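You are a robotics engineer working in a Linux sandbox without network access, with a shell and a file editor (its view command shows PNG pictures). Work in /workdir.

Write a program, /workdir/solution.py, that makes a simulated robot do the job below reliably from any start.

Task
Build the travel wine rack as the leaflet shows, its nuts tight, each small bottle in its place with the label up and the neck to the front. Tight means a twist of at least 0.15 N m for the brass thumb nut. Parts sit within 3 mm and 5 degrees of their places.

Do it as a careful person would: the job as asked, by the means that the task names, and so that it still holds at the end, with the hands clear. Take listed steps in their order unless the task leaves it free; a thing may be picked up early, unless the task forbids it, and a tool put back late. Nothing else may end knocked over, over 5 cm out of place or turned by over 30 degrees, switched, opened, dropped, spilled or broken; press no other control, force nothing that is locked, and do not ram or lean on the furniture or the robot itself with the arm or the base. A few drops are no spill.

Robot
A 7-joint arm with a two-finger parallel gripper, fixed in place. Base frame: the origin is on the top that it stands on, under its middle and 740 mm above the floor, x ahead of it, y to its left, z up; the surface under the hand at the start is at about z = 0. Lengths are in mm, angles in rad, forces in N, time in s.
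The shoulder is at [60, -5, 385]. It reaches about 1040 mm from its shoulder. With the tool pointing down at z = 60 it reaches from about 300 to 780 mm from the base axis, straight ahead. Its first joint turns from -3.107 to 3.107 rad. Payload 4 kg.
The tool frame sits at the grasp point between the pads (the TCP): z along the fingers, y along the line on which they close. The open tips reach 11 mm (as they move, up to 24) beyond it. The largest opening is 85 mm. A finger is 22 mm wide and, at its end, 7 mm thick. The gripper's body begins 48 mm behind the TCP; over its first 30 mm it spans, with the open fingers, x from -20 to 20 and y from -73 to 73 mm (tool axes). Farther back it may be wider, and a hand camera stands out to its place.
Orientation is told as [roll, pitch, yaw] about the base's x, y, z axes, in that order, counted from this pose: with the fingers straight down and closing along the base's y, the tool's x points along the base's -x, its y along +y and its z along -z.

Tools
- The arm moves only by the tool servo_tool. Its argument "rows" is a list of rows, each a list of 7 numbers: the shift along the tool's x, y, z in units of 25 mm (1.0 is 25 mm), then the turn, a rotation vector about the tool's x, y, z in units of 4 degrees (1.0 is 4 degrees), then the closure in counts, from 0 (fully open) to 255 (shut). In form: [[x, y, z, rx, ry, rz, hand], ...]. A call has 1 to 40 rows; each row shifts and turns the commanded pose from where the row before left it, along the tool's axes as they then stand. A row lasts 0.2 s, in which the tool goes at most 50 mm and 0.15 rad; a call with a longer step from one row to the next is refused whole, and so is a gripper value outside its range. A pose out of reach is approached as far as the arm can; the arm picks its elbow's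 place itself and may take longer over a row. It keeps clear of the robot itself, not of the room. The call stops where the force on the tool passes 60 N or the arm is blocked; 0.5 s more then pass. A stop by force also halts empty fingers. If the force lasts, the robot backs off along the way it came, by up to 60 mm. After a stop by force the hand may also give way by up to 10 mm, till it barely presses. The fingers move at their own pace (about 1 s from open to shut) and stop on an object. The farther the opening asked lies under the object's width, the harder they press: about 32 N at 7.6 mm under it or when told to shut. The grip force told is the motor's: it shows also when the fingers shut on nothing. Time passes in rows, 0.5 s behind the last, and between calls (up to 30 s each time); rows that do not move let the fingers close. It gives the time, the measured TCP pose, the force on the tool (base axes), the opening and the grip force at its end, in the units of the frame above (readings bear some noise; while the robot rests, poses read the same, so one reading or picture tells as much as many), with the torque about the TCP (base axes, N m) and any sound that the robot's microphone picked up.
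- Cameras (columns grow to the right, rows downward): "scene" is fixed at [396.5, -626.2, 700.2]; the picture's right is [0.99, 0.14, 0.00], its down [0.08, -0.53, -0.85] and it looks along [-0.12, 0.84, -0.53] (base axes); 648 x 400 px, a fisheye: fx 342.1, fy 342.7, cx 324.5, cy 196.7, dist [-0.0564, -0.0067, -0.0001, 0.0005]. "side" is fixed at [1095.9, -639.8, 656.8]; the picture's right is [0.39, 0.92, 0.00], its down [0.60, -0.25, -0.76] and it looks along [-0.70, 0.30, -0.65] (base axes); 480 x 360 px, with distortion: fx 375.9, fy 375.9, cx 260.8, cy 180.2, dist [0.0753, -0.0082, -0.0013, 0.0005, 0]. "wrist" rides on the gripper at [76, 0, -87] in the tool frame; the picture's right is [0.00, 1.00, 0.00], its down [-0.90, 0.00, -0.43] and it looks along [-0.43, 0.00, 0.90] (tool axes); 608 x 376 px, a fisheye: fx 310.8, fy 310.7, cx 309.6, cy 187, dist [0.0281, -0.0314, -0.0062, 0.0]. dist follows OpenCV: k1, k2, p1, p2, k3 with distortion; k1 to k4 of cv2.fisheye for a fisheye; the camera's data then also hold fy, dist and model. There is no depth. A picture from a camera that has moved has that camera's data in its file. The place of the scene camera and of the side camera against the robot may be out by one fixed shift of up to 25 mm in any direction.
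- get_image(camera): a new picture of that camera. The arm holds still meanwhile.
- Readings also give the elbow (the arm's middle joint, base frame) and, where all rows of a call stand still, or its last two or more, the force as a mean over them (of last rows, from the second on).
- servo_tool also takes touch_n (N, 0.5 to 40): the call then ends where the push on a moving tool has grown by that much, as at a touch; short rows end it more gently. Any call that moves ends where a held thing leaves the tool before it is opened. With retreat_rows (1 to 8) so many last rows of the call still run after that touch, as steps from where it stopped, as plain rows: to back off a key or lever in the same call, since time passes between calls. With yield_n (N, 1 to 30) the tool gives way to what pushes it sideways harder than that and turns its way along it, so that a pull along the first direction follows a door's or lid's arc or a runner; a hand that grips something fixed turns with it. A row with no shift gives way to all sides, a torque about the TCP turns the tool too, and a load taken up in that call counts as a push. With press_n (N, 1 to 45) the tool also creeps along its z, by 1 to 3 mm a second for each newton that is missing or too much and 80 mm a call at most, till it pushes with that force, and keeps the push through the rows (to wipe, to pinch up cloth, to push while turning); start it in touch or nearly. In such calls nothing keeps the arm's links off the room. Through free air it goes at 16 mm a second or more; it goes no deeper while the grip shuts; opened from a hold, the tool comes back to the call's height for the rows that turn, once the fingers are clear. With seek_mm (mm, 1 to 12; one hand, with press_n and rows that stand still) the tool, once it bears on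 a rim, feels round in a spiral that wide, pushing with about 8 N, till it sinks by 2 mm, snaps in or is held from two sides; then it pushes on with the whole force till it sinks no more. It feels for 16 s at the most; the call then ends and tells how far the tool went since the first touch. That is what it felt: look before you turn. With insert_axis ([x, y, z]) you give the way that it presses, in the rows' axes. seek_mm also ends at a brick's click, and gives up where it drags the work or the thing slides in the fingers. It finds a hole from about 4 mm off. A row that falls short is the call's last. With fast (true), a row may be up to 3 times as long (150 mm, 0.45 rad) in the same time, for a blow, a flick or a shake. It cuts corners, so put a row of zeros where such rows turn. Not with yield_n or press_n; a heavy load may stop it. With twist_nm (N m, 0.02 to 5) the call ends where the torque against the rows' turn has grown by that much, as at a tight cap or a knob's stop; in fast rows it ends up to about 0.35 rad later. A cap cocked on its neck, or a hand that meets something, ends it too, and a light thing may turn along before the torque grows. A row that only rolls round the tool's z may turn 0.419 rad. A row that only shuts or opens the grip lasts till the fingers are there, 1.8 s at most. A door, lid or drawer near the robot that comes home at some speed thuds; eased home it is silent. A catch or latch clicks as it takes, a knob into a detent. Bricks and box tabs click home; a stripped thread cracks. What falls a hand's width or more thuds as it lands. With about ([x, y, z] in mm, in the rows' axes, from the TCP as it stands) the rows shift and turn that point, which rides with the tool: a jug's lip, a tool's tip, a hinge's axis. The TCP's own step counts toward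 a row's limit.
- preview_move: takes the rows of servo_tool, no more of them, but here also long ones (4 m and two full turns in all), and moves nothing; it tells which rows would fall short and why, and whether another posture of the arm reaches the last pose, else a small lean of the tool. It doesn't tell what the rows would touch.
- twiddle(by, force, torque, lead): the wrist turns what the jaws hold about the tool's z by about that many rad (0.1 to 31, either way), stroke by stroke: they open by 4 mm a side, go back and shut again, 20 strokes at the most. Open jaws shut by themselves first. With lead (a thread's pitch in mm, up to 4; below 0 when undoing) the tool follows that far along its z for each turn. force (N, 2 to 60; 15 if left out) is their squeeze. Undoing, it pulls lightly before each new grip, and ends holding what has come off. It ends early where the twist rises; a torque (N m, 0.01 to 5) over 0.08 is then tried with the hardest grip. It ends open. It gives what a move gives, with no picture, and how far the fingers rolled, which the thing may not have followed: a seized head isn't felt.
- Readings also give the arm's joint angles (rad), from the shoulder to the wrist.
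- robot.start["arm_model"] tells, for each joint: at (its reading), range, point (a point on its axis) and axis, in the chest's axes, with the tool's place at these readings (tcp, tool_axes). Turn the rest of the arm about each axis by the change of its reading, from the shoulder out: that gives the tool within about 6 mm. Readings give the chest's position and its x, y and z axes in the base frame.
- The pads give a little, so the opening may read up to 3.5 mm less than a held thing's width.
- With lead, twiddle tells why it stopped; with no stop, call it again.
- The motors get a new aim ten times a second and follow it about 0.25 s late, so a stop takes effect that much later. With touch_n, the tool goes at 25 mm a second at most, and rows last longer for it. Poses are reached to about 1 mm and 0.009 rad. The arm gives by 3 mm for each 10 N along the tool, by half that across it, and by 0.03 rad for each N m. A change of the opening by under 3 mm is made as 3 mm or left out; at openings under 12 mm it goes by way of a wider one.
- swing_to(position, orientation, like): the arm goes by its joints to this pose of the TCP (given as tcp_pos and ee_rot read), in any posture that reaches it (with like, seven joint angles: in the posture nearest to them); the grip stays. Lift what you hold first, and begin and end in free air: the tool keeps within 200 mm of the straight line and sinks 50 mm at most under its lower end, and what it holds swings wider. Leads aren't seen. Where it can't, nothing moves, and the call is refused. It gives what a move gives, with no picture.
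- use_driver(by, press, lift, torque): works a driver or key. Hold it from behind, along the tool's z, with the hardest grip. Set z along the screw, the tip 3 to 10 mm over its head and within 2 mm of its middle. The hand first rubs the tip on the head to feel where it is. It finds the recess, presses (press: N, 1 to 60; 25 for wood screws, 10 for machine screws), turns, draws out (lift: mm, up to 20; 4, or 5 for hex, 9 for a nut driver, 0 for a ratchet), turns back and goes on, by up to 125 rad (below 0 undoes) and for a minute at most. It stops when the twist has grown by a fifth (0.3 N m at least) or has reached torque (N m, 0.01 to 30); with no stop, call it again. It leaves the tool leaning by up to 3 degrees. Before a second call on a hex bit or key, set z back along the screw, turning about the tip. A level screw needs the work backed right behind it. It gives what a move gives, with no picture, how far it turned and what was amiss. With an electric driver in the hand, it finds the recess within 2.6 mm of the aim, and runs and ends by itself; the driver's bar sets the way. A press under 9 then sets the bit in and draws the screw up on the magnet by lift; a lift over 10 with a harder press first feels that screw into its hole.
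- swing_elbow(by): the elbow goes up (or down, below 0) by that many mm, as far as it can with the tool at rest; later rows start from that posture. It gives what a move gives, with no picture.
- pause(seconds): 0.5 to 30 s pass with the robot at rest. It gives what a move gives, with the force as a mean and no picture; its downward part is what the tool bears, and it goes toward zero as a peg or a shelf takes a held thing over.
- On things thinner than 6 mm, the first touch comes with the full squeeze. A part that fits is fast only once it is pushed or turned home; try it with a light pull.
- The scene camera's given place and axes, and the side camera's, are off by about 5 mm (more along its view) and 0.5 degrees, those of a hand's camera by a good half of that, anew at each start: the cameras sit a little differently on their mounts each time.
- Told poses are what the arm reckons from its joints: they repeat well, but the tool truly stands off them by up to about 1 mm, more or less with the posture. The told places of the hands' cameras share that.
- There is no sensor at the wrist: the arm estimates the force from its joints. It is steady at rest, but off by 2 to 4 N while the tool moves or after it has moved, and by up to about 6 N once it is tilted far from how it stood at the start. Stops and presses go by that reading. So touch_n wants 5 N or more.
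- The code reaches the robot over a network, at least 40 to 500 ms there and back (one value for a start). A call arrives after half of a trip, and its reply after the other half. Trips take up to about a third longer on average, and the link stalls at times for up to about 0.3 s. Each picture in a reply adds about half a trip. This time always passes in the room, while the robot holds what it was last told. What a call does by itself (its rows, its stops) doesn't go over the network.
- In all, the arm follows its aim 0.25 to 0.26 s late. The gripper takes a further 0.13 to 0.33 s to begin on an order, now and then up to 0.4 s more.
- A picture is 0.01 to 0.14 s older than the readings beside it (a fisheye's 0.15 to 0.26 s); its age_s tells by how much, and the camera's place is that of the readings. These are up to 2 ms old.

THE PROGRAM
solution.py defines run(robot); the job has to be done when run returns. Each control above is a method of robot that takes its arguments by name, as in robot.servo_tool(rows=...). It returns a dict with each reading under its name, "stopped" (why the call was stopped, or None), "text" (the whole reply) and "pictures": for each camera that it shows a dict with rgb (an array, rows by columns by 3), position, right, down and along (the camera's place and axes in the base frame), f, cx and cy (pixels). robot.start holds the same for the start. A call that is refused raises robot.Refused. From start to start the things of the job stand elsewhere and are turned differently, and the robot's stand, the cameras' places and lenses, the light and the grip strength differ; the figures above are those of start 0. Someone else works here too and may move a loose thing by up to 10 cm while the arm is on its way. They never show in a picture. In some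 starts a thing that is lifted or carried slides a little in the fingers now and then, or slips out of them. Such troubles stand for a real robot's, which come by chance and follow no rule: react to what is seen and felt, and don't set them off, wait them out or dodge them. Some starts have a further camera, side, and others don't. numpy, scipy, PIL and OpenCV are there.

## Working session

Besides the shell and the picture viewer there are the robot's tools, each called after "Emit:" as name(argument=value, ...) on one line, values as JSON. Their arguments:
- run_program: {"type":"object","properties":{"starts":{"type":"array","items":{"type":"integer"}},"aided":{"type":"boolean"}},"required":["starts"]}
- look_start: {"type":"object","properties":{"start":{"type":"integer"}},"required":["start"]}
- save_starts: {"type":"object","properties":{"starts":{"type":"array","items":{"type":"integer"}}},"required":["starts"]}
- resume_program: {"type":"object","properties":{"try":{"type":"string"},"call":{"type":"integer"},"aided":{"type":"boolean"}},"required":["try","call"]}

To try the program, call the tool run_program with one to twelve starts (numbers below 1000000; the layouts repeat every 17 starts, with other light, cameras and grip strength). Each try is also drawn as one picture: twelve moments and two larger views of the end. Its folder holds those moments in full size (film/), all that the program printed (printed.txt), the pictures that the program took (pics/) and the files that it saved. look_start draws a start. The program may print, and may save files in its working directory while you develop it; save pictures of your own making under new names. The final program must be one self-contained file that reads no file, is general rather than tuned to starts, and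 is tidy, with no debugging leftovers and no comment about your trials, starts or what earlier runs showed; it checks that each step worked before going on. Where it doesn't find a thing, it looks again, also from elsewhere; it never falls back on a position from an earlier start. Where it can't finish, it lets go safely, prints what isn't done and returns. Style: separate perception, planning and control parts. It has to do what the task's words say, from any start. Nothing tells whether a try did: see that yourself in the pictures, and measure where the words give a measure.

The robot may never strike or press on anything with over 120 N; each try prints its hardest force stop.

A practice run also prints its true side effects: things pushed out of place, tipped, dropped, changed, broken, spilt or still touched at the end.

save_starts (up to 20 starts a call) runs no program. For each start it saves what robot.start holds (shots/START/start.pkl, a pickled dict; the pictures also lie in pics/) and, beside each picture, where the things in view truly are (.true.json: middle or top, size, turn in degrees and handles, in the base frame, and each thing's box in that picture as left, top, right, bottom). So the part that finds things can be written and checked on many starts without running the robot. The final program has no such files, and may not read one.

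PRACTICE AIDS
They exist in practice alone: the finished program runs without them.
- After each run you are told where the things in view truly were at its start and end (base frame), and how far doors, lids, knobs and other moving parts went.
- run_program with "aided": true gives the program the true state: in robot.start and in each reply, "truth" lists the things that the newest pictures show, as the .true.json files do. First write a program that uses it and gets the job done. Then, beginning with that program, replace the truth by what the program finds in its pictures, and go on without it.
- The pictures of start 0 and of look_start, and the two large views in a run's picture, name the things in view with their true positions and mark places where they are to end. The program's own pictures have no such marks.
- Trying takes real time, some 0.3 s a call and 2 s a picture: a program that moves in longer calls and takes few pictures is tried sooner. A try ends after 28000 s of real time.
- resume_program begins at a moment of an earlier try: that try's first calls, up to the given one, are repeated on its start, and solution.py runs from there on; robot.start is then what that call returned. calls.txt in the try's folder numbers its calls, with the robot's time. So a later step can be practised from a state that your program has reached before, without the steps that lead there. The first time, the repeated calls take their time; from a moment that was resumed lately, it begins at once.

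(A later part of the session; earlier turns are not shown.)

Emit:
run_program(starts=[146,123,127,130,131,132,133,134,135,122,126,120])

```text
start 146: the program ran to its end; ended at 913 s after 421 calls; force stops 0; side effects: none; picture: runs/020_start146/film.png
truly, at the start (base frame, mm): marble rack base middle [322.0, -213.0, 68.0], turned -46.0 degrees; small green-labelled bottle middle [-113.0, -281.0, 30.0], turned -175.0 degrees; small red-labelled bottle middle [-39.0, -271.0, 30.0], turned 5.0 degrees; small blue-labelled bottle middle [35.0, -269.0, 30.0], turned -175.0 degrees; walnut rail middle [0.0, -407.0, 20.0], turned 5.0 degrees; brass spacer middle [95.0, -192.0, 31.0], turned 5.0 degrees; walnut rail middle [4.0, -461.0, 20.0], turned 5.0 degrees; brass spacer middle [99.0, -242.0, 31.0], turned 5.0 degrees; small white-labelled bottle middle [733.0, -270.0, 30.0], turned 0.0 degrees; small purple-labelled bottle middle [659.0, -274.0, 30.0], turned 180.0 degrees; small yellow-labelled bottle middle [585.0, -270.0, 30.0], turned 0.0 degrees; walnut rail middle [631.0, -409.0, 20.0], turned 0.0 degrees; brass spacer middle [519.0, -202.0, 31.0], turned 0.0 degrees; walnut rail middle [631.0, -463.0, 20.0], turned 0.0 degrees; brass spacer middle [519.0, -252.0, 31.0], turned 0.0 degrees; brass thumb nut middle [103.0, -291.0, 16.0], turned 5.0 degrees
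truly, at the end (base frame, mm): marble rack base middle [322.0, -213.0, 68.0], turned -46.0 degrees; small green-labelled bottle middle [-113.0, -281.0, 30.0], turned -175.0 degrees; small red-labelled bottle middle [248.0, -190.0, 59.0], turned 133.0 degrees; small blue-labelled bottle middle [342.0, -288.0, 59.0], turned 133.0 degrees; walnut rail middle [0.0, -407.0, 20.0], turned 5.0 degrees; brass spacer middle [375.0, -326.0, 72.0], turned 17.0 degrees; walnut rail middle [293.0, -240.0, 31.0], turned 134.0 degrees; brass spacer middle [97.0, -228.0, 37.0], turned -7.0 degrees; small white-labelled bottle middle [295.0, -239.0, 59.0], turned 133.0 degrees; small purple-labelled bottle middle [659.0, -274.0, 30.0], turned 180.0 degrees; small yellow-labelled bottle middle [585.0, -270.0, 30.0], turned 0.0 degrees; walnut rail middle [351.0, -185.0, 31.0], turned -46.0 degrees; brass spacer middle [269.0, -101.0, 72.0], turned -6.0 degrees; walnut rail middle [631.0, -463.0, 20.0], turned 0.0 degrees; brass spacer middle [212.0, -156.0, 72.0], turned -36.0 degrees; brass thumb nut middle [103.0, -291.0, 16.0], turned 5.0 degrees
Trying again: stopped in row 5: the held thing left the tool; the commanded pose is now the measured one.
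Stopped: no spacer can be brought to its place. Not done: four spacers, two upper rails, four nuts, the upper bottles.

start 123: the program ran to its end; ended at 3273 s after 1347 calls; force stops 0; side effects: none; picture: runs/020_start123/film.png
truly, at the start (base frame, mm): marble rack base middle [353.0, 113.0, 68.0], turned 45.0 degrees; small green-labelled bottle middle [118.0, -278.0, 30.0], turned -132.0 degrees; small red-labelled bottle middle [165.0, -221.0, 30.0], turned 48.0 degrees; small blue-labelled bottle middle [218.0, -169.0, 30.0], turned -132.0 degrees; walnut rail middle [286.0, -294.0, 20.0], turned 48.0 degrees; brass spacer middle [209.0, -72.0, 31.0], turned 48.0 degrees; walnut rail middle [326.0, -331.0, 20.0], turned 48.0 degrees; brass spacer middle [246.0, -106.0, 31.0], turned 48.0 degrees; small white-labelled bottle middle [709.0, 328.0, 30.0], turned 45.0 degrees; small purple-labelled bottle middle [660.0, 272.0, 30.0], turned -135.0 degrees; small yellow-labelled bottle middle [604.0, 223.0, 30.0], turned 45.0 degrees; walnut rail middle [735.0, 157.0, 20.0], turned 45.0 degrees; brass spacer middle [510.0, 224.0, 31.0], turned 45.0 degrees; walnut rail middle [774.0, 119.0, 20.0], turned 45.0 degrees; brass spacer middle [545.0, 189.0, 31.0], turned 45.0 degrees; brass thumb nut middle [283.0, -139.0, 16.0], turned 48.0 degrees
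truly, at the end (base frame, mm): marble rack base middle [353.0, 113.0, 68.0], turned 45.0 degrees; small green-labelled bottle middle [118.0, -278.0, 30.0], turned -132.0 degrees; small red-labelled bottle middle [331.0, 39.0, 59.0], turned -135.0 degrees; small blue-labelled bottle middle [428.0, 135.0, 59.0], turned -135.0 degrees; walnut rail middle [324.0, 142.0, 113.0], turned -135.0 degrees; brass spacer middle [407.0, 225.0, 72.0], turned 97.0 degrees; walnut rail middle [381.0, 86.0, 31.0], turned -135.0 degrees; brass spacer middle [241.0, 58.0, 72.0], turned 96.0 degrees; small white-labelled bottle middle [380.0, 87.0, 59.0], turned -135.0 degrees; small purple-labelled bottle middle [660.0, 272.0, 30.0], turned -135.0 degrees; small yellow-labelled bottle middle [604.0, 223.0, 30.0], turned 45.0 degrees; walnut rail middle [324.0, 142.0, 31.0], turned 45.0 degrees; brass spacer middle [297.0, 2.0, 72.0], turned 54.0 degrees; walnut rail middle [381.0, 86.0, 113.0], turned 45.0 degrees; brass spacer middle [464.0, 169.0, 72.0], turned 53.0 degrees; brass thumb nut middle [464.0, 169.0, 139.0], turned 54.0 degrees
Trying again: a nut does not get tight.
Trying again: a nut does not get tight.
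Trying again: a nut does not get tight.
Trying again: a nut does not get tight.
Trying again: a nut does not get tight.
Trying again: a nut does not get tight.
Trying again: a nut does not get tight.
Stopped: a nut does not get tight. Not done: four nuts, the upper bottles.

start 127: the program ran to its end; ended at 2578 s after 1322 calls; force stops 0; side effects: none; picture: runs/020_start127/film.png
truly, at the start (base frame, mm): marble rack base middle [365.0, -177.0, 68.0], turned -20.0 degrees; small green-labelled bottle middle [-81.0, -284.0, 30.0], turned -174.0 degrees; small red-labelled bottle middle [-7.0, -272.0, 30.0], turned 6.0 degrees; small blue-labelled bottle middle [67.0, -268.0, 30.0], turned -174.0 degrees; walnut rail middle [36.0, -420.0, 20.0], turned 3.0 degrees; brass spacer middle [124.0, -189.0, 31.0], turned 6.0 degrees; walnut rail middle [42.0, -461.0, 20.0], turned 6.0 degrees; brass spacer middle [130.0, -238.0, 31.0], turned 6.0 degrees; small white-labelled bottle middle [783.0, -270.0, 30.0], turned 0.0 degrees; small purple-labelled bottle middle [709.0, -274.0, 30.0], turned -180.0 degrees; small yellow-labelled bottle middle [635.0, -270.0, 30.0], turned 0.0 degrees; walnut rail middle [681.0, -409.0, 20.0], turned 0.0 degrees; brass spacer middle [569.0, -202.0, 31.0], turned 0.0 degrees; walnut rail middle [681.0, -463.0, 20.0], turned 0.0 degrees; brass spacer middle [569.0, -252.0, 31.0], turned 0.0 degrees; brass thumb nut middle [135.0, -288.0, 16.0], turned 6.0 degrees
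truly, at the end (base frame, mm): marble rack base middle [365.0, -177.0, 68.0], turned -20.0 degrees; small green-labelled bottle middle [-81.0, -284.0, 30.0], turned -174.0 degrees; small red-labelled bottle middle [289.0, -189.0, 59.0], turned 160.0 degrees; small blue-labelled bottle middle [416.0, -237.0, 59.0], turned 160.0 degrees; walnut rail middle [380.0, -140.0, 31.0], turned 160.0 degrees; brass spacer middle [490.0, -181.0, 72.0], turned 45.0 degrees; walnut rail middle [352.0, -215.0, 31.0], turned 160.0 degrees; brass spacer middle [241.0, -173.0, 72.0], turned 30.0 degrees; small white-labelled bottle middle [353.0, -211.0, 59.0], turned 160.0 degrees; small purple-labelled bottle middle [709.0, -274.0, 30.0], turned -180.0 degrees; small yellow-labelled bottle middle [635.0, -270.0, 30.0], turned 0.0 degrees; walnut rail middle [379.0, -139.0, 113.0], turned -20.0 degrees; brass spacer middle [462.0, -256.0, 72.0], turned -13.0 degrees; walnut rail middle [351.0, -215.0, 113.0], turned -20.0 degrees; brass spacer middle [269.0, -99.0, 72.0], turned -14.0 degrees; brass thumb nut middle [462.0, -256.0, 139.0], turned 140.0 degrees
Trying again: the nut is not where it was.
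Trying again: stopped in row 4: the held thing left the tool; the commanded pose is now the measured one.
Trying again: the nut is not where it was.
Trying again: the nut is not where it was.
Trying again: the nut is not where it was.
Trying again: the nut is not where it was.
Stopped: no nut can be brought to its place. Not done: four nuts, the upper bottles.

start 130: the program ran to its end; ended at 3172 s after 1396 calls; force stops 0; side effects: none; picture: runs/020_start130/film.png
truly, at the start (base frame, mm): marble rack base middle [312.0, -248.0, 68.0], turned -46.0 degrees; small green-labelled bottle middle [-101.0, -274.0, 30.0], turned 180.0 degrees; small red-labelled bottle middle [-27.0, -270.0, 30.0], turned 0.0 degrees; small blue-labelled bottle middle [47.0, -274.0, 30.0], turned 180.0 degrees; walnut rail middle [1.0, -409.0, 20.0], turned 0.0 degrees; brass spacer middle [113.0, -202.0, 31.0], turned 0.0 degrees; walnut rail middle [1.0, -463.0, 20.0], turned 0.0 degrees; brass spacer middle [113.0, -252.0, 31.0], turned 0.0 degrees; small white-labelled bottle middle [733.0, -270.0, 30.0], turned 0.0 degrees; small purple-labelled bottle middle [659.0, -274.0, 30.0], turned 180.0 degrees; small yellow-labelled bottle middle [585.0, -270.0, 30.0], turned 0.0 degrees; walnut rail middle [631.0, -409.0, 20.0], turned 0.0 degrees; brass spacer middle [519.0, -202.0, 31.0], turned 0.0 degrees; walnut rail middle [631.0, -463.0, 20.0], turned 0.0 degrees; brass spacer middle [519.0, -252.0, 31.0], turned 0.0 degrees; brass thumb nut middle [113.0, -302.0, 16.0], turned 0.0 degrees
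truly, at the end (base frame, mm): marble rack base middle [312.0, -248.0, 68.0], turned -46.0 degrees; small green-labelled bottle middle [284.0, -275.0, 141.0], turned 134.0 degrees; small red-labelled bottle middle [238.0, -225.0, 59.0], turned 134.0 degrees; small blue-labelled bottle middle [332.0, -324.0, 59.0], turned 134.0 degrees; walnut rail middle [283.0, -276.0, 31.0], turned 134.0 degrees; brass spacer middle [423.0, -306.0, 72.0], turned 36.0 degrees; walnut rail middle [341.0, -221.0, 113.0], turned 134.0 degrees; brass spacer middle [259.0, -135.0, 72.0], turned 36.0 degrees; small white-labelled bottle middle [285.0, -274.0, 59.0], turned 134.0 degrees; small purple-labelled bottle middle [331.0, -324.0, 141.0], turned 134.0 degrees; small yellow-labelled bottle middle [238.0, -225.0, 141.0], turned 134.0 degrees; walnut rail middle [341.0, -220.0, 31.0], turned -46.0 degrees; brass spacer middle [364.0, -361.0, 72.0], turned -39.0 degrees; walnut rail middle [283.0, -276.0, 113.0], turned -46.0 degrees; brass spacer middle [202.0, -190.0, 72.0], turned -40.0 degrees; brass thumb nut middle [202.0, -190.0, 139.0], turned -49.0 degrees
Trying again: stopped in row 3: the held thing left the tool; the commanded pose is now the measured one.
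Trying again: the red bottle met something on its way down.
Trying again: a part is not in its place.
Trying again: stopped in row 4: the held thing left the tool; the commanded pose is now the measured one.
Trying again: a part is not in its place.
The rack is built.

start 131: the program ran to its end; ended at 839 s after 421 calls; force stops 0; side effects: none; picture: runs/020_start131/film.png
truly, at the start (base frame, mm): marble rack base middle [416.0, -272.0, 68.0], turned 99.0 degrees; small green-labelled bottle middle [-1.0, -274.0, 30.0], turned 180.0 degrees; small red-labelled bottle middle [73.0, -270.0, 30.0], turned 0.0 degrees; small blue-labelled bottle middle [147.0, -274.0, 30.0], turned 180.0 degrees; walnut rail middle [101.0, -409.0, 20.0], turned 0.0 degrees; brass spacer middle [213.0, -202.0, 31.0], turned 0.0 degrees; walnut rail middle [101.0, -463.0, 20.0], turned 0.0 degrees; brass spacer middle [213.0, -252.0, 31.0], turned 0.0 degrees; small white-labelled bottle middle [833.0, -270.0, 30.0], turned 0.0 degrees; small purple-labelled bottle middle [759.0, -274.0, 30.0], turned -180.0 degrees; small yellow-labelled bottle middle [685.0, -270.0, 30.0], turned 0.0 degrees; walnut rail middle [731.0, -409.0, 20.0], turned 0.0 degrees; brass spacer middle [619.0, -202.0, 31.0], turned 0.0 degrees; walnut rail middle [731.0, -463.0, 20.0], turned 0.0 degrees; brass spacer middle [619.0, -252.0, 31.0], turned 0.0 degrees; brass thumb nut middle [213.0, -302.0, 16.0], turned 0.0 degrees
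truly, at the end (base frame, mm): marble rack base middle [416.0, -272.0, 68.0], turned 99.0 degrees; small green-labelled bottle middle [-1.0, -274.0, 30.0], turned -180.0 degrees; small red-labelled bottle middle [464.0, -334.0, 59.0], turned -80.0 degrees; small blue-labelled bottle middle [147.0, -274.0, 30.0], turned -180.0 degrees; walnut rail middle [101.0, -409.0, 20.0], turned 0.0 degrees; brass spacer middle [213.0, -202.0, 31.0], turned 0.0 degrees; walnut rail middle [96.0, -433.0, 20.0], turned -1.0 degrees; brass spacer middle [213.0, -252.0, 31.0], turned 0.0 degrees; small white-labelled bottle middle [833.0, -270.0, 30.0], turned 0.0 degrees; small purple-labelled bottle middle [759.0, -274.0, 30.0], turned 180.0 degrees; small yellow-labelled bottle middle [685.0, -270.0, 30.0], turned 0.0 degrees; walnut rail middle [376.0, -279.0, 31.0], turned -81.0 degrees; brass spacer middle [619.0, -202.0, 31.0], turned 0.0 degrees; walnut rail middle [455.0, -266.0, 31.0], turned -81.0 degrees; brass spacer middle [619.0, -252.0, 31.0], turned 0.0 degrees; brass thumb nut middle [213.0, -302.0, 16.0], turned 0.0 degrees
Trying again: the rail is not where it was.
Trying again: the purple bottle met something on its way down.
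Stopped: row 1 steps farther than a row can; nothing moved. Not done: the lower bottles, four spacers, two upper rails, four nuts, the upper bottles.

start 132: the program ran to its end; ended at 3654 s after 917 calls; force stops 0; side effects: none; picture: runs/020_start132/film.png
truly, at the start (base frame, mm): marble rack base middle [376.0, -167.0, 68.0], turned 83.0 degrees; small green-labelled bottle middle [-2.0, -242.0, 30.0], turned -177.0 degrees; small red-labelled bottle middle [72.0, -234.0, 30.0], turned 3.0 degrees; small blue-labelled bottle middle [146.0, -234.0, 30.0], turned -177.0 degrees; walnut rail middle [107.0, -371.0, 20.0], turned 3.0 degrees; brass spacer middle [208.0, -159.0, 31.0], turned 3.0 degrees; walnut rail middle [110.0, -425.0, 20.0], turned 3.0 degrees; brass spacer middle [211.0, -209.0, 31.0], turned 3.0 degrees; small white-labelled bottle middle [833.0, -220.0, 30.0], turned 0.0 degrees; small purple-labelled bottle middle [759.0, -224.0, 30.0], turned 180.0 degrees; small yellow-labelled bottle middle [685.0, -220.0, 30.0], turned 0.0 degrees; walnut rail middle [731.0, -359.0, 20.0], turned 0.0 degrees; brass spacer middle [619.0, -152.0, 31.0], turned 0.0 degrees; walnut rail middle [731.0, -413.0, 20.0], turned 0.0 degrees; brass spacer middle [619.0, -202.0, 31.0], turned 0.0 degrees; brass thumb nut middle [213.0, -259.0, 16.0], turned 3.0 degrees
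truly, at the end (base frame, mm): marble rack base middle [375.0, -177.0, 68.0], turned 82.0 degrees; small green-labelled bottle middle [-2.0, -242.0, 30.0], turned -177.0 degrees; small red-labelled bottle middle [402.0, -249.0, 59.0], turned -98.0 degrees; small blue-labelled bottle middle [421.0, -115.0, 59.0], turned -98.0 degrees; walnut rail middle [414.0, -182.0, 31.0], turned -98.0 degrees; brass spacer middle [350.0, -55.0, 72.0], turned 44.0 degrees; walnut rail middle [335.0, -172.0, 31.0], turned -98.0 degrees; brass spacer middle [429.0, -65.0, 72.0], turned 61.0 degrees; small white-labelled bottle middle [412.0, -182.0, 59.0], turned -98.0 degrees; small purple-labelled bottle middle [72.0, -235.0, 30.0], turned 3.0 degrees; small yellow-labelled bottle middle [685.0, -220.0, 30.0], turned 0.0 degrees; walnut rail middle [334.0, -172.0, 113.0], turned -98.0 degrees; brass spacer middle [398.0, -299.0, 72.0], turned -58.0 degrees; walnut rail middle [413.0, -182.0, 113.0], turned -98.0 degrees; brass spacer middle [319.0, -289.0, 72.0], turned -59.0 degrees; brass thumb nut middle [350.0, -55.0, 139.0], turned 62.0 degrees
Trying again: the rail is not where it was.
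Trying again: a nut does not get tight.
Trying again: a nut does not get tight.
Trying again: the grip shut on nothing.
Trying again: a nut does not get tight.
Trying again: a nut does not get tight.
Trying again: a nut does not get tight.
Trying again: a nut does not get tight.
Stopped: a nut does not get tight. Not done: four nuts, the upper bottles.

start 133: the program ran to its end; ended at 3748 s after 1129 calls; force stops 0; side effects: none; picture: runs/020_start133/film.png
truly, at the start (base frame, mm): marble rack base middle [452.0, -214.0, 68.0], turned -74.0 degrees; small green-labelled bottle middle [27.0, -258.0, 30.0], turned 172.0 degrees; small red-labelled bottle middle [101.0, -265.0, 30.0], turned -8.0 degrees; small blue-labelled bottle middle [173.0, -279.0, 30.0], turned 172.0 degrees; walnut rail middle [108.0, -406.0, 20.0], turned -8.0 degrees; brass spacer middle [249.0, -218.0, 31.0], turned -8.0 degrees; walnut rail middle [100.0, -460.0, 20.0], turned -8.0 degrees; brass spacer middle [242.0, -267.0, 31.0], turned -8.0 degrees; small white-labelled bottle middle [883.0, -270.0, 30.0], turned 0.0 degrees; small purple-labelled bottle middle [809.0, -274.0, 30.0], turned 180.0 degrees; small yellow-labelled bottle middle [735.0, -270.0, 30.0], turned 0.0 degrees; walnut rail middle [781.0, -409.0, 20.0], turned 0.0 degrees; brass spacer middle [669.0, -202.0, 31.0], turned 0.0 degrees; walnut rail middle [781.0, -463.0, 20.0], turned 0.0 degrees; brass spacer middle [669.0, -252.0, 31.0], turned 0.0 degrees; brass thumb nut middle [234.0, -317.0, 16.0], turned -8.0 degrees
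truly, at the end (base frame, mm): marble rack base middle [453.0, -214.0, 68.0], turned -74.0 degrees; small green-labelled bottle middle [417.0, -224.0, 141.0], turned 106.0 degrees; small red-labelled bottle middle [399.0, -159.0, 59.0], turned 106.0 degrees; small blue-labelled bottle middle [435.0, -290.0, 59.0], turned 106.0 degrees; walnut rail middle [415.0, -225.0, 31.0], turned -74.0 degrees; brass spacer middle [459.0, -90.0, 72.0], turned -26.0 degrees; walnut rail middle [492.0, -203.0, 31.0], turned -74.0 degrees; brass spacer middle [446.0, -338.0, 72.0], turned -7.0 degrees; small white-labelled bottle middle [417.0, -224.0, 59.0], turned 106.0 degrees; small purple-labelled bottle middle [436.0, -289.0, 141.0], turned 106.0 degrees; small yellow-labelled bottle middle [398.0, -159.0, 141.0], turned 106.0 degrees; walnut rail middle [492.0, -203.0, 113.0], turned -74.0 degrees; brass spacer middle [383.0, -111.0, 72.0], turned -37.0 degrees; walnut rail middle [415.0, -225.0, 113.0], turned -75.0 degrees; brass spacer middle [524.0, -317.0, 72.0], turned -39.0 degrees; brass thumb nut middle [446.0, -339.0, 139.0], turned -105.0 degrees
Trying again: the rail sticks on the rods.
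Trying again: stopped in row 5: the arm was blocked (forearm on something outside); the commanded pose is now the measured one.
Trying again: a nut does not get tight.
Trying again: a nut does not get tight.
Trying again: a nut does not get tight.
Trying again: a nut does not get tight.
Trying again: a nut does not get tight.
Trying again: a nut does not get tight.
The rack is built.

start 134: the program ran to its end; ended at 703 s after 375 calls; force stops 0; side effects: none; picture: runs/020_start134/film.png
truly, at the start (base frame, mm): marble rack base middle [458.0, -245.0, 68.0], turned -146.0 degrees; small green-labelled bottle middle [16.0, -277.0, 30.0], turned -178.0 degrees; small red-labelled bottle middle [90.0, -271.0, 30.0], turned 2.0 degrees; small blue-labelled bottle middle [164.0, -272.0, 30.0], turned -178.0 degrees; walnut rail middle [122.0, -409.0, 20.0], turned 2.0 degrees; brass spacer middle [227.0, -198.0, 31.0], turned 2.0 degrees; walnut rail middle [124.0, -463.0, 20.0], turned 2.0 degrees; brass spacer middle [229.0, -248.0, 31.0], turned 2.0 degrees; small white-labelled bottle middle [883.0, -270.0, 30.0], turned 0.0 degrees; small purple-labelled bottle middle [809.0, -274.0, 30.0], turned -180.0 degrees; small yellow-labelled bottle middle [735.0, -270.0, 30.0], turned 0.0 degrees; walnut rail middle [781.0, -409.0, 20.0], turned 0.0 degrees; brass spacer middle [669.0, -202.0, 31.0], turned 0.0 degrees; walnut rail middle [781.0, -463.0, 20.0], turned 0.0 degrees; brass spacer middle [669.0, -252.0, 31.0], turned 0.0 degrees; brass thumb nut middle [231.0, -298.0, 16.0], turned 2.0 degrees
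truly, at the end (base frame, mm): marble rack base middle [458.0, -245.0, 68.0], turned -146.0 degrees; small green-labelled bottle middle [16.0, -277.0, 30.0], turned -178.0 degrees; small red-labelled bottle middle [90.0, -271.0, 30.0], turned 2.0 degrees; small blue-labelled bottle middle [164.0, -272.0, 30.0], turned -178.0 degrees; walnut rail middle [122.0, -409.0, 20.0], turned 2.0 degrees; brass spacer middle [227.0, -198.0, 31.0], turned 2.0 degrees; walnut rail middle [121.0, -432.0, 20.0], turned 2.0 degrees; brass spacer middle [229.0, -248.0, 31.0], turned 2.0 degrees; small white-labelled bottle middle [883.0, -270.0, 30.0], turned 0.0 degrees; small purple-labelled bottle middle [809.0, -274.0, 30.0], turned -180.0 degrees; small yellow-labelled bottle middle [735.0, -270.0, 30.0], turned 0.0 degrees; walnut rail middle [481.0, -278.0, 31.0], turned 34.0 degrees; brass spacer middle [669.0, -202.0, 31.0], turned 0.0 degrees; walnut rail middle [790.0, -463.0, 20.0], turned 0.0 degrees; brass spacer middle [669.0, -252.0, 31.0], turned 0.0 degrees; brass thumb nut middle [231.0, -298.0, 16.0], turned 2.0 degrees
Trying again: the rail is not where it was.
Trying again: the rail has slipped.
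Stopped: no rail can be brought to its place. Not done: two lower rails, the lower bottles, four spacers, two upper rails, four nuts, the upper bottles.

start 135: the program ran to its end; ended at 2719 s after 862 calls; force stops 0; side effects: none; picture: runs/020_start135/film.png
truly, at the start (base frame, mm): marble rack base middle [405.0, -237.0, 68.0], turned -75.0 degrees; small green-labelled bottle middle [-5.0, -293.0, 30.0], turned -177.0 degrees; small red-labelled bottle middle [69.0, -285.0, 30.0], turned 3.0 degrees; small blue-labelled bottle middle [143.0, -285.0, 30.0], turned -177.0 degrees; walnut rail middle [104.0, -422.0, 20.0], turned 3.0 degrees; brass spacer middle [205.0, -210.0, 31.0], turned 3.0 degrees; walnut rail middle [107.0, -476.0, 20.0], turned 3.0 degrees; brass spacer middle [208.0, -260.0, 31.0], turned 3.0 degrees; small white-labelled bottle middle [833.0, -270.0, 30.0], turned 0.0 degrees; small purple-labelled bottle middle [759.0, -274.0, 30.0], turned -180.0 degrees; small yellow-labelled bottle middle [685.0, -270.0, 30.0], turned 0.0 degrees; walnut rail middle [731.0, -409.0, 20.0], turned 0.0 degrees; brass spacer middle [619.0, -202.0, 31.0], turned 0.0 degrees; walnut rail middle [731.0, -463.0, 20.0], turned 0.0 degrees; brass spacer middle [619.0, -252.0, 31.0], turned 0.0 degrees; brass thumb nut middle [210.0, -309.0, 16.0], turned 3.0 degrees
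truly, at the end (base frame, mm): marble rack base middle [405.0, -237.0, 68.0], turned -75.0 degrees; small green-labelled bottle middle [369.0, -247.0, 141.0], turned 105.0 degrees; small red-labelled bottle middle [352.0, -180.0, 59.0], turned 105.0 degrees; small blue-labelled bottle middle [387.0, -312.0, 59.0], turned 105.0 degrees; walnut rail middle [367.0, -247.0, 31.0], turned -75.0 degrees; brass spacer middle [414.0, -113.0, 72.0], turned 7.0 degrees; walnut rail middle [444.0, -226.0, 31.0], turned -75.0 degrees; brass spacer middle [337.0, -133.0, 72.0], turned 8.0 degrees; small white-labelled bottle middle [370.0, -246.0, 59.0], turned 105.0 degrees; small purple-labelled bottle middle [388.0, -312.0, 141.0], turned 105.0 degrees; small yellow-labelled bottle middle [352.0, -181.0, 141.0], turned 105.0 degrees; walnut rail middle [445.0, -227.0, 113.0], turned -75.0 degrees; brass spacer middle [398.0, -361.0, 72.0], turned -38.0 degrees; walnut rail middle [367.0, -248.0, 113.0], turned -75.0 degrees; brass spacer middle [475.0, -340.0, 72.0], turned -38.0 degrees; brass thumb nut middle [398.0, -361.0, 139.0], turned -74.0 degrees
Trying again: stopped in row 4: the held thing left the tool; the commanded pose is now the measured one.
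Trying again: a nut does not get tight.
Trying again: a nut does not get tight.
The rack is built.

start 122: the program ran to its end; ended at 2507 s after 866 calls; force stops 0; side effects: none; picture: runs/020_start122/film.png
truly, at the start (base frame, mm): marble rack base middle [462.0, -194.0, 68.0], turned 4.0 degrees; small green-labelled bottle middle [35.0, -290.0, 30.0], turned -175.0 degrees; small red-labelled bottle middle [108.0, -279.0, 30.0], turned 5.0 degrees; small blue-labelled bottle middle [182.0, -276.0, 30.0], turned -175.0 degrees; walnut rail middle [149.0, -415.0, 20.0], turned 5.0 degrees; brass spacer middle [241.0, -198.0, 31.0], turned 5.0 degrees; walnut rail middle [155.0, -468.0, 20.0], turned 5.0 degrees; brass spacer middle [246.0, -248.0, 31.0], turned 5.0 degrees; small white-labelled bottle middle [886.0, -265.0, 30.0], turned 0.0 degrees; small purple-labelled bottle middle [812.0, -269.0, 30.0], turned 180.0 degrees; small yellow-labelled bottle middle [738.0, -264.0, 30.0], turned 0.0 degrees; walnut rail middle [783.0, -403.0, 20.0], turned 0.0 degrees; brass spacer middle [672.0, -196.0, 31.0], turned 0.0 degrees; walnut rail middle [783.0, -457.0, 20.0], turned 0.0 degrees; brass spacer middle [672.0, -246.0, 31.0], turned 0.0 degrees; brass thumb nut middle [251.0, -297.0, 16.0], turned 5.0 degrees
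truly, at the end (base frame, mm): marble rack base middle [462.0, -194.0, 68.0], turned 4.0 degrees; small green-labelled bottle middle [465.0, -232.0, 141.0], turned -175.0 degrees; small red-labelled bottle middle [397.0, -237.0, 59.0], turned -176.0 degrees; small blue-labelled bottle middle [533.0, -227.0, 59.0], turned -176.0 degrees; walnut rail middle [465.0, -234.0, 31.0], turned 4.0 degrees; brass spacer middle [348.0, -242.0, 72.0], turned 41.0 degrees; walnut rail middle [459.0, -153.0, 31.0], turned 4.0 degrees; brass spacer middle [577.0, -145.0, 72.0], turned 57.0 degrees; small white-labelled bottle middle [465.0, -232.0, 59.0], turned -176.0 degrees; small purple-labelled bottle middle [533.0, -225.0, 141.0], turned -175.0 degrees; small yellow-labelled bottle middle [397.0, -235.0, 141.0], turned -175.0 degrees; walnut rail middle [458.0, -154.0, 113.0], turned 4.0 degrees; brass spacer middle [342.0, -163.0, 72.0], turned 10.0 degrees; walnut rail middle [465.0, -233.0, 113.0], turned 4.0 degrees; brass spacer middle [582.0, -224.0, 72.0], turned 11.0 degrees; brass thumb nut middle [347.0, -243.0, 139.0], turned 2.0 degrees
Trying again: the nut is not where it was.
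The rack is built.

start 126: the program ran to its end; ended at 2526 s after 838 calls; force stops 0; side effects: none; picture: runs/020_start126/film.png
truly, at the start (base frame, mm): marble rack base middle [470.0, -250.0, 68.0], turned 52.0 degrees; small green-labelled bottle middle [48.0, -286.0, 30.0], turned -179.0 degrees; small red-labelled bottle middle [122.0, -281.0, 30.0], turned 1.0 degrees; small blue-labelled bottle middle [196.0, -284.0, 30.0], turned -179.0 degrees; walnut rail middle [152.0, -419.0, 20.0], turned 1.0 degrees; brass spacer middle [261.0, -211.0, 31.0], turned 1.0 degrees; walnut rail middle [153.0, -473.0, 20.0], turned 1.0 degrees; brass spacer middle [261.0, -261.0, 31.0], turned 1.0 degrees; small white-labelled bottle middle [883.0, -270.0, 30.0], turned 0.0 degrees; small purple-labelled bottle middle [809.0, -274.0, 30.0], turned 180.0 degrees; small yellow-labelled bottle middle [735.0, -270.0, 30.0], turned 0.0 degrees; walnut rail middle [781.0, -409.0, 20.0], turned 0.0 degrees; brass spacer middle [669.0, -202.0, 31.0], turned 0.0 degrees; walnut rail middle [781.0, -463.0, 20.0], turned 0.0 degrees; brass spacer middle [669.0, -252.0, 31.0], turned 0.0 degrees; brass thumb nut middle [262.0, -311.0, 16.0], turned 1.0 degrees
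truly, at the end (base frame, mm): marble rack base middle [470.0, -251.0, 68.0], turned 52.0 degrees; small green-labelled bottle middle [500.0, -274.0, 141.0], turned -128.0 degrees; small red-labelled bottle middle [458.0, -327.0, 59.0], turned -128.0 degrees; small blue-labelled bottle middle [542.0, -220.0, 59.0], turned -128.0 degrees; walnut rail middle [502.0, -275.0, 31.0], turned 52.0 degrees; brass spacer middle [428.0, -367.0, 72.0], turned 8.0 degrees; walnut rail middle [439.0, -226.0, 31.0], turned 52.0 degrees; brass spacer middle [574.0, -182.0, 72.0], turned 83.0 degrees; small white-labelled bottle middle [500.0, -274.0, 59.0], turned -128.0 degrees; small purple-labelled bottle middle [542.0, -220.0, 141.0], turned -128.0 degrees; small yellow-labelled bottle middle [458.0, -327.0, 141.0], turned -128.0 degrees; walnut rail middle [439.0, -226.0, 113.0], turned 52.0 degrees; brass spacer middle [366.0, -319.0, 72.0], turned -16.0 degrees; walnut rail middle [501.0, -275.0, 113.0], turned 52.0 degrees; brass spacer middle [512.0, -133.0, 72.0], turned 60.0 degrees; brass thumb nut middle [511.0, -133.0, 139.0], turned -154.0 degrees
The rack is built.

start 120: the program ran to its end; ended at 2107 s after 784 calls; force stops 0; side effects: none; picture: runs/020_start120/film.png
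truly, at the start (base frame, mm): marble rack base middle [413.0, -226.0, 68.0], turned 74.0 degrees; small green-labelled bottle middle [-15.0, -271.0, 30.0], turned 177.0 degrees; small red-labelled bottle middle [60.0, -271.0, 30.0], turned -3.0 degrees; small blue-labelled bottle middle [133.0, -280.0, 30.0], turned 177.0 degrees; walnut rail middle [79.0, -412.0, 20.0], turned -3.0 degrees; brass spacer middle [203.0, -212.0, 31.0], turned -3.0 degrees; walnut rail middle [76.0, -466.0, 20.0], turned -3.0 degrees; brass spacer middle [200.0, -262.0, 31.0], turned -3.0 degrees; small white-labelled bottle middle [833.0, -270.0, 30.0], turned 0.0 degrees; small purple-labelled bottle middle [759.0, -274.0, 30.0], turned 180.0 degrees; small yellow-labelled bottle middle [685.0, -270.0, 30.0], turned 0.0 degrees; walnut rail middle [731.0, -409.0, 20.0], turned 0.0 degrees; brass spacer middle [619.0, -202.0, 31.0], turned 0.0 degrees; walnut rail middle [731.0, -463.0, 20.0], turned 0.0 degrees; brass spacer middle [619.0, -252.0, 31.0], turned 0.0 degrees; brass thumb nut middle [197.0, -312.0, 16.0], turned -3.0 degrees
truly, at the end (base frame, mm): marble rack base middle [413.0, -227.0, 68.0], turned 74.0 degrees; small green-labelled bottle middle [450.0, -238.0, 141.0], turned -107.0 degrees; small red-labelled bottle middle [430.0, -303.0, 59.0], turned -107.0 degrees; small blue-labelled bottle middle [469.0, -173.0, 59.0], turned -107.0 degrees; walnut rail middle [451.0, -238.0, 31.0], turned -106.0 degrees; brass spacer middle [341.0, -328.0, 72.0], turned -33.0 degrees; walnut rail middle [375.0, -215.0, 31.0], turned -106.0 degrees; brass spacer middle [418.0, -351.0, 72.0], turned -33.0 degrees; small white-labelled bottle middle [449.0, -238.0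, 59.0], turned -106.0 degrees; small purple-labelled bottle middle [468.0, -173.0, 141.0], turned -107.0 degrees; small yellow-labelled bottle middle [431.0, -303.0, 141.0], turned -107.0 degrees; walnut rail middle [375.0, -215.0, 113.0], turned -106.0 degrees; brass spacer middle [485.0, -125.0, 72.0], turned 4.0 degrees; walnut rail middle [451.0, -238.0, 113.0], turned -106.0 degrees; brass spacer middle [408.0, -102.0, 72.0], turned 9.0 degrees; brass thumb nut middle [485.0, -125.0, 139.0], turned -139.0 degrees
The rack is built.
```

```bash
cd /workdir; ls; wc -l src/*.py dev/*.py dev/*.sh; cat src/a_head.py
```

```text
__pycache__
b.sh
dev
mont.py
pics
pr.sh
runs
shots
solution.py
src
start0
v
   175 src/a_head.py
    75 src/b_cam.py
   204 src/c_shapes.py
   131 src/d_fit.py
   121 src/f_find.py
   136 src/g_scene.py
    63 src/m_plan.py
   253 src/n_grasp.py
   107 src/p_arm.py
   129 src/q_survey.py
   277 src/r_handle.py
   115 src/s_job.py
    12 dev/after.py
    36 dev/ba.py
    38 dev/camt.py
     9 dev/crop.py
    79 dev/dbg.py
    74 dev/dv.py
    19 dev/e1.py
    39 dev/e14.py
    15 dev/e15.py
    44 dev/e16.py
     6 dev/e17.py
    23 dev/e2.py
    22 dev/e3.py
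    29 dev/e4.py
    21 dev/e5.py
    19 dev/e6.py
    29 dev/e7.py
    90 dev/e8.py
    24 dev/e9.py
     4 dev/ed.py
    35 dev/lib0.py
    57 dev/lib1.py
    12 dev/perch.py
    15 dev/plan.py
     3 dev/s1.py
    21 dev/s10.py
    15 dev/s11.py
    10 dev/s12.py
    23 dev/s13.py
    10 dev/s14.py
    13 dev/s15.py
     4 dev/s16.py
    11 dev/s17.py
    13 dev/s18.py
    17 dev/s2.py
     8 dev/s3.py
    30 dev/s4.py
    30 dev/s5.py
     8 dev/s6.py
     6 dev/s7.py
    19 dev/s8.py
    15 dev/s9.py
     9 dev/slide.py
    20 dev/t1.py
     2 dev/t2.py
    26 dev/t3.py
    12 dev/tab.py
    12 dev/tw.py
     5 dev/ctx.sh
     3 dev/ev.sh
     3 dev/lg.sh
  2885 total
"""Builds the travel wine rack: rails, bottles, spacers, rails, nuts, bottles.

The file has five parts: what is known of the parts and the hand, perception,
planning, control, and the job itself.  Lengths are in mm, angles in rad.
"""
from contextlib import suppress
from functools import lru_cache
from heapq import heappop, heappush
from itertools import groupby, product, takewhile

import cv2
import numpy as np
from scipy import ndimage
from scipy.spatial import ConvexHull
from scipy.spatial.transform import Rotation

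# =============================================================================
# Knowledge: the kit, the leaflet and the hand
# =============================================================================
# The rack's frame: origin on the table under the slab's middle, x to the right
# and y to the back as seen from the front, which bears the brass strip.
SLAB = np.array([270.0, 150.0, 16.0])
ROD_X, ROD_Y, ROD_R, ROD_TOP = 118.0, 40.0, 3.0, 136.0
STRIP_HALF = 65.0

# A rail's frame: origin under its middle, x along it.
RAIL = np.array([260.0, 16.0, 30.0])
HOLE_R = 3.3
CRADLE_PITCH, CRADLE_R, CRADLE_DEPTH = 68.0, 25.0, 12.0

# Spacers and nuts have their origin under their middle.
SPACER_R, SPACER_H, BORE_R = 7.3, 52.0, 3.7
NUT_R, NUT_H, NUT_WALL = 10.5, 22.0, 12.0
THREAD_PITCH = 1.0

# A bottle's frame: origin in its middle, x to the neck, z through the label.
BOTTLE_R, BOTTLE_HALF, CAP_R = 24.5, 95.0, 12.6
LABEL_X, LABEL_ARC = (-65.0, 10.0), 1.17
SHOULDER_X, CAP_X = 24.0, 55.0
BOTTLE_BALANCE = -20.0

# The leaflet: the heights of the tiers, and the bottles from left to right.
LOWER_Z = SLAB[2]
SPACER_Z = LOWER_Z + RAIL[2]
UPPER_Z = SPACER_Z + SPACER_H
NUT_Z = UPPER_Z + RAIL[2]
LOWER_ROW, UPPER_ROW = ("red", "white", "blue"), ("yellow", "green", "purple")
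BOTTLE_Y, BOTTLE_OVER_RAIL = -37.0, RAIL[2] - CRADLE_DEPTH + BOTTLE_R

TRAY_Z = 5.0

TOOL_DOWN = np.diag([-1.0, 1.0, -1.0])
UP = np.array([0.0, 0.0, 1.0])


class Trouble(Exception):
    """A step that could not be done."""


class Mishap(Trouble):
    """Something went wrong that another try may put right."""


def turn(vector):
    return Rotation.from_rotvec(vector).as_matrix()


def wrap(angle, period=2 * np.pi):
    return (angle + period / 2) % period - period / 2


class Pose:
    """A rigid placement.  Called on points, it carries them to the outer frame."""

    def __init__(self, p=(0, 0, 0), R=np.eye(3)):
        self.p, self.R = np.array(p, float), np.array(R, float)

    @staticmethod
    def flat(x, y, z, yaw=0.0):
        return Pose([x, y, z], turn([0, 0, yaw]))

    def __call__(self, points):
        return np.asarray(points, float) @ self.R.T + self.p

    def __matmul__(self, other):
        return Pose(self(other.p), self.R @ other.R)

    @property
    def inverse(self):
        return Pose(-self.R.T @ self.p, self.R.T)

    @property
    def yaw(self):
        return np.arctan2(self.R[1, 0], self.R[0, 0])

    def shifted(self, by):
        return Pose(self.p + by, self.R)

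    def nudged(self, step):
        """This pose, shifted and turned along its own axes."""
        return self @ Pose(step[:3], turn(step[3:6]))

    def step_to(self, other):
        rel = self.inverse @ other
        return np.concatenate([rel.p, Rotation.from_matrix(rel.R).as_rotvec()])


def box(xs, ys, zs):
    return np.array([[x, y, z] for x in xs for y in ys for z in zs], float)


def spokes(first, last, count):
    angles = np.linspace(first, last, count)
    return np.column_stack([np.cos(angles), np.sin(angles), np.zeros(count)])


def turned(*rings):
    """The corners of a body of revolution round z, from (radius, z) pairs."""
    return np.vstack([radius * spokes(0, 2 * np.pi, 17)[1:] + z * UP for radius, z in rings])


class Solid:
    """A convex body, given by its corners."""

    def __init__(self, corners):
        self.corners = corners
        faces = np.unique(ConvexHull(corners).equations.round(5), axis=0)
        self.normals, self.levels = faces[:, :3], faces[:, 3]

    def distance(self, points):
        return (self.normals @ points.T + self.levels[:, None]).max(0)

    def skin(self, spacing):
        """Points all over its surface."""
        grid = box(*(np.linspace(low, high, int((high - low) / spacing) + 2)
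                     for low, high in zip(self.corners.min(0), self.corners.max(0))))
        heights = grid @ self.normals.T + self.levels
        onto = grid - heights.max(1)[:, None] * self.normals[heights.argmax(1)]
        return onto[np.abs(heights.max(1)) < spacing / 2]

    def crosses(self, start, ends, margin):
        """Which of the lines from start to these ends come within the margin."""
        rate = (ends - start) @ self.normals.T + 1e-9
        share = (margin - self.normals @ start - self.levels) / rate
        return np.where(rate < 0, share, 0).max(1) < np.where(rate > 0, share, 1).min(1)


def tip_reach(opening):
    """How far the fingertips reach beyond the TCP at this opening."""
    return np.sqrt(57.3 ** 2 - (opening / 2 - 5.6) ** 2) - 32.9


def finger_hulls(opening):
    """The fingers and their knuckles as convex point sets in the tool frame."""
    half, tip = opening / 2, tip_reach(opening)
    hulls = []
    for side in (-1, 1):
        hulls.append(np.vstack([box((-11, 11), (side * half, side * (half + 7.5)), (tip, tip - 38)),
                                box((-8, 8), (side * (half + 13.7),), (tip - 9, tip - 38))]))
        hulls.append(np.vstack([box((-14, 14), (side * half, side * (half + 14)), (tip - 38,)),
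                                box((-12, 12), (side * (half + 31),), (tip - 46,)),
                                box((-20, 20), (side * 8, side * 66), (-80,))]))
    return hulls


def body_hulls():
    """The gripper's body and wrist, the camera, and the two boxes beside it."""
    return [turned((36, -70), (46, -100), (46, -190)), box((62, 98), (-14, 14), (-80, -135)),
            box((30, 80), (-48, 48), (-135, -190)), box((-65, -35), (-20, 20), (-95, -145))]


@lru_cache(None)
def hand_solids(opening):
    """The room that the hand takes up on the last of its way in, in the tool frame."""
    return [Solid(np.vstack([hull, hull - 30 * UP])) for hull in finger_hulls(opening) + body_hulls()]
```

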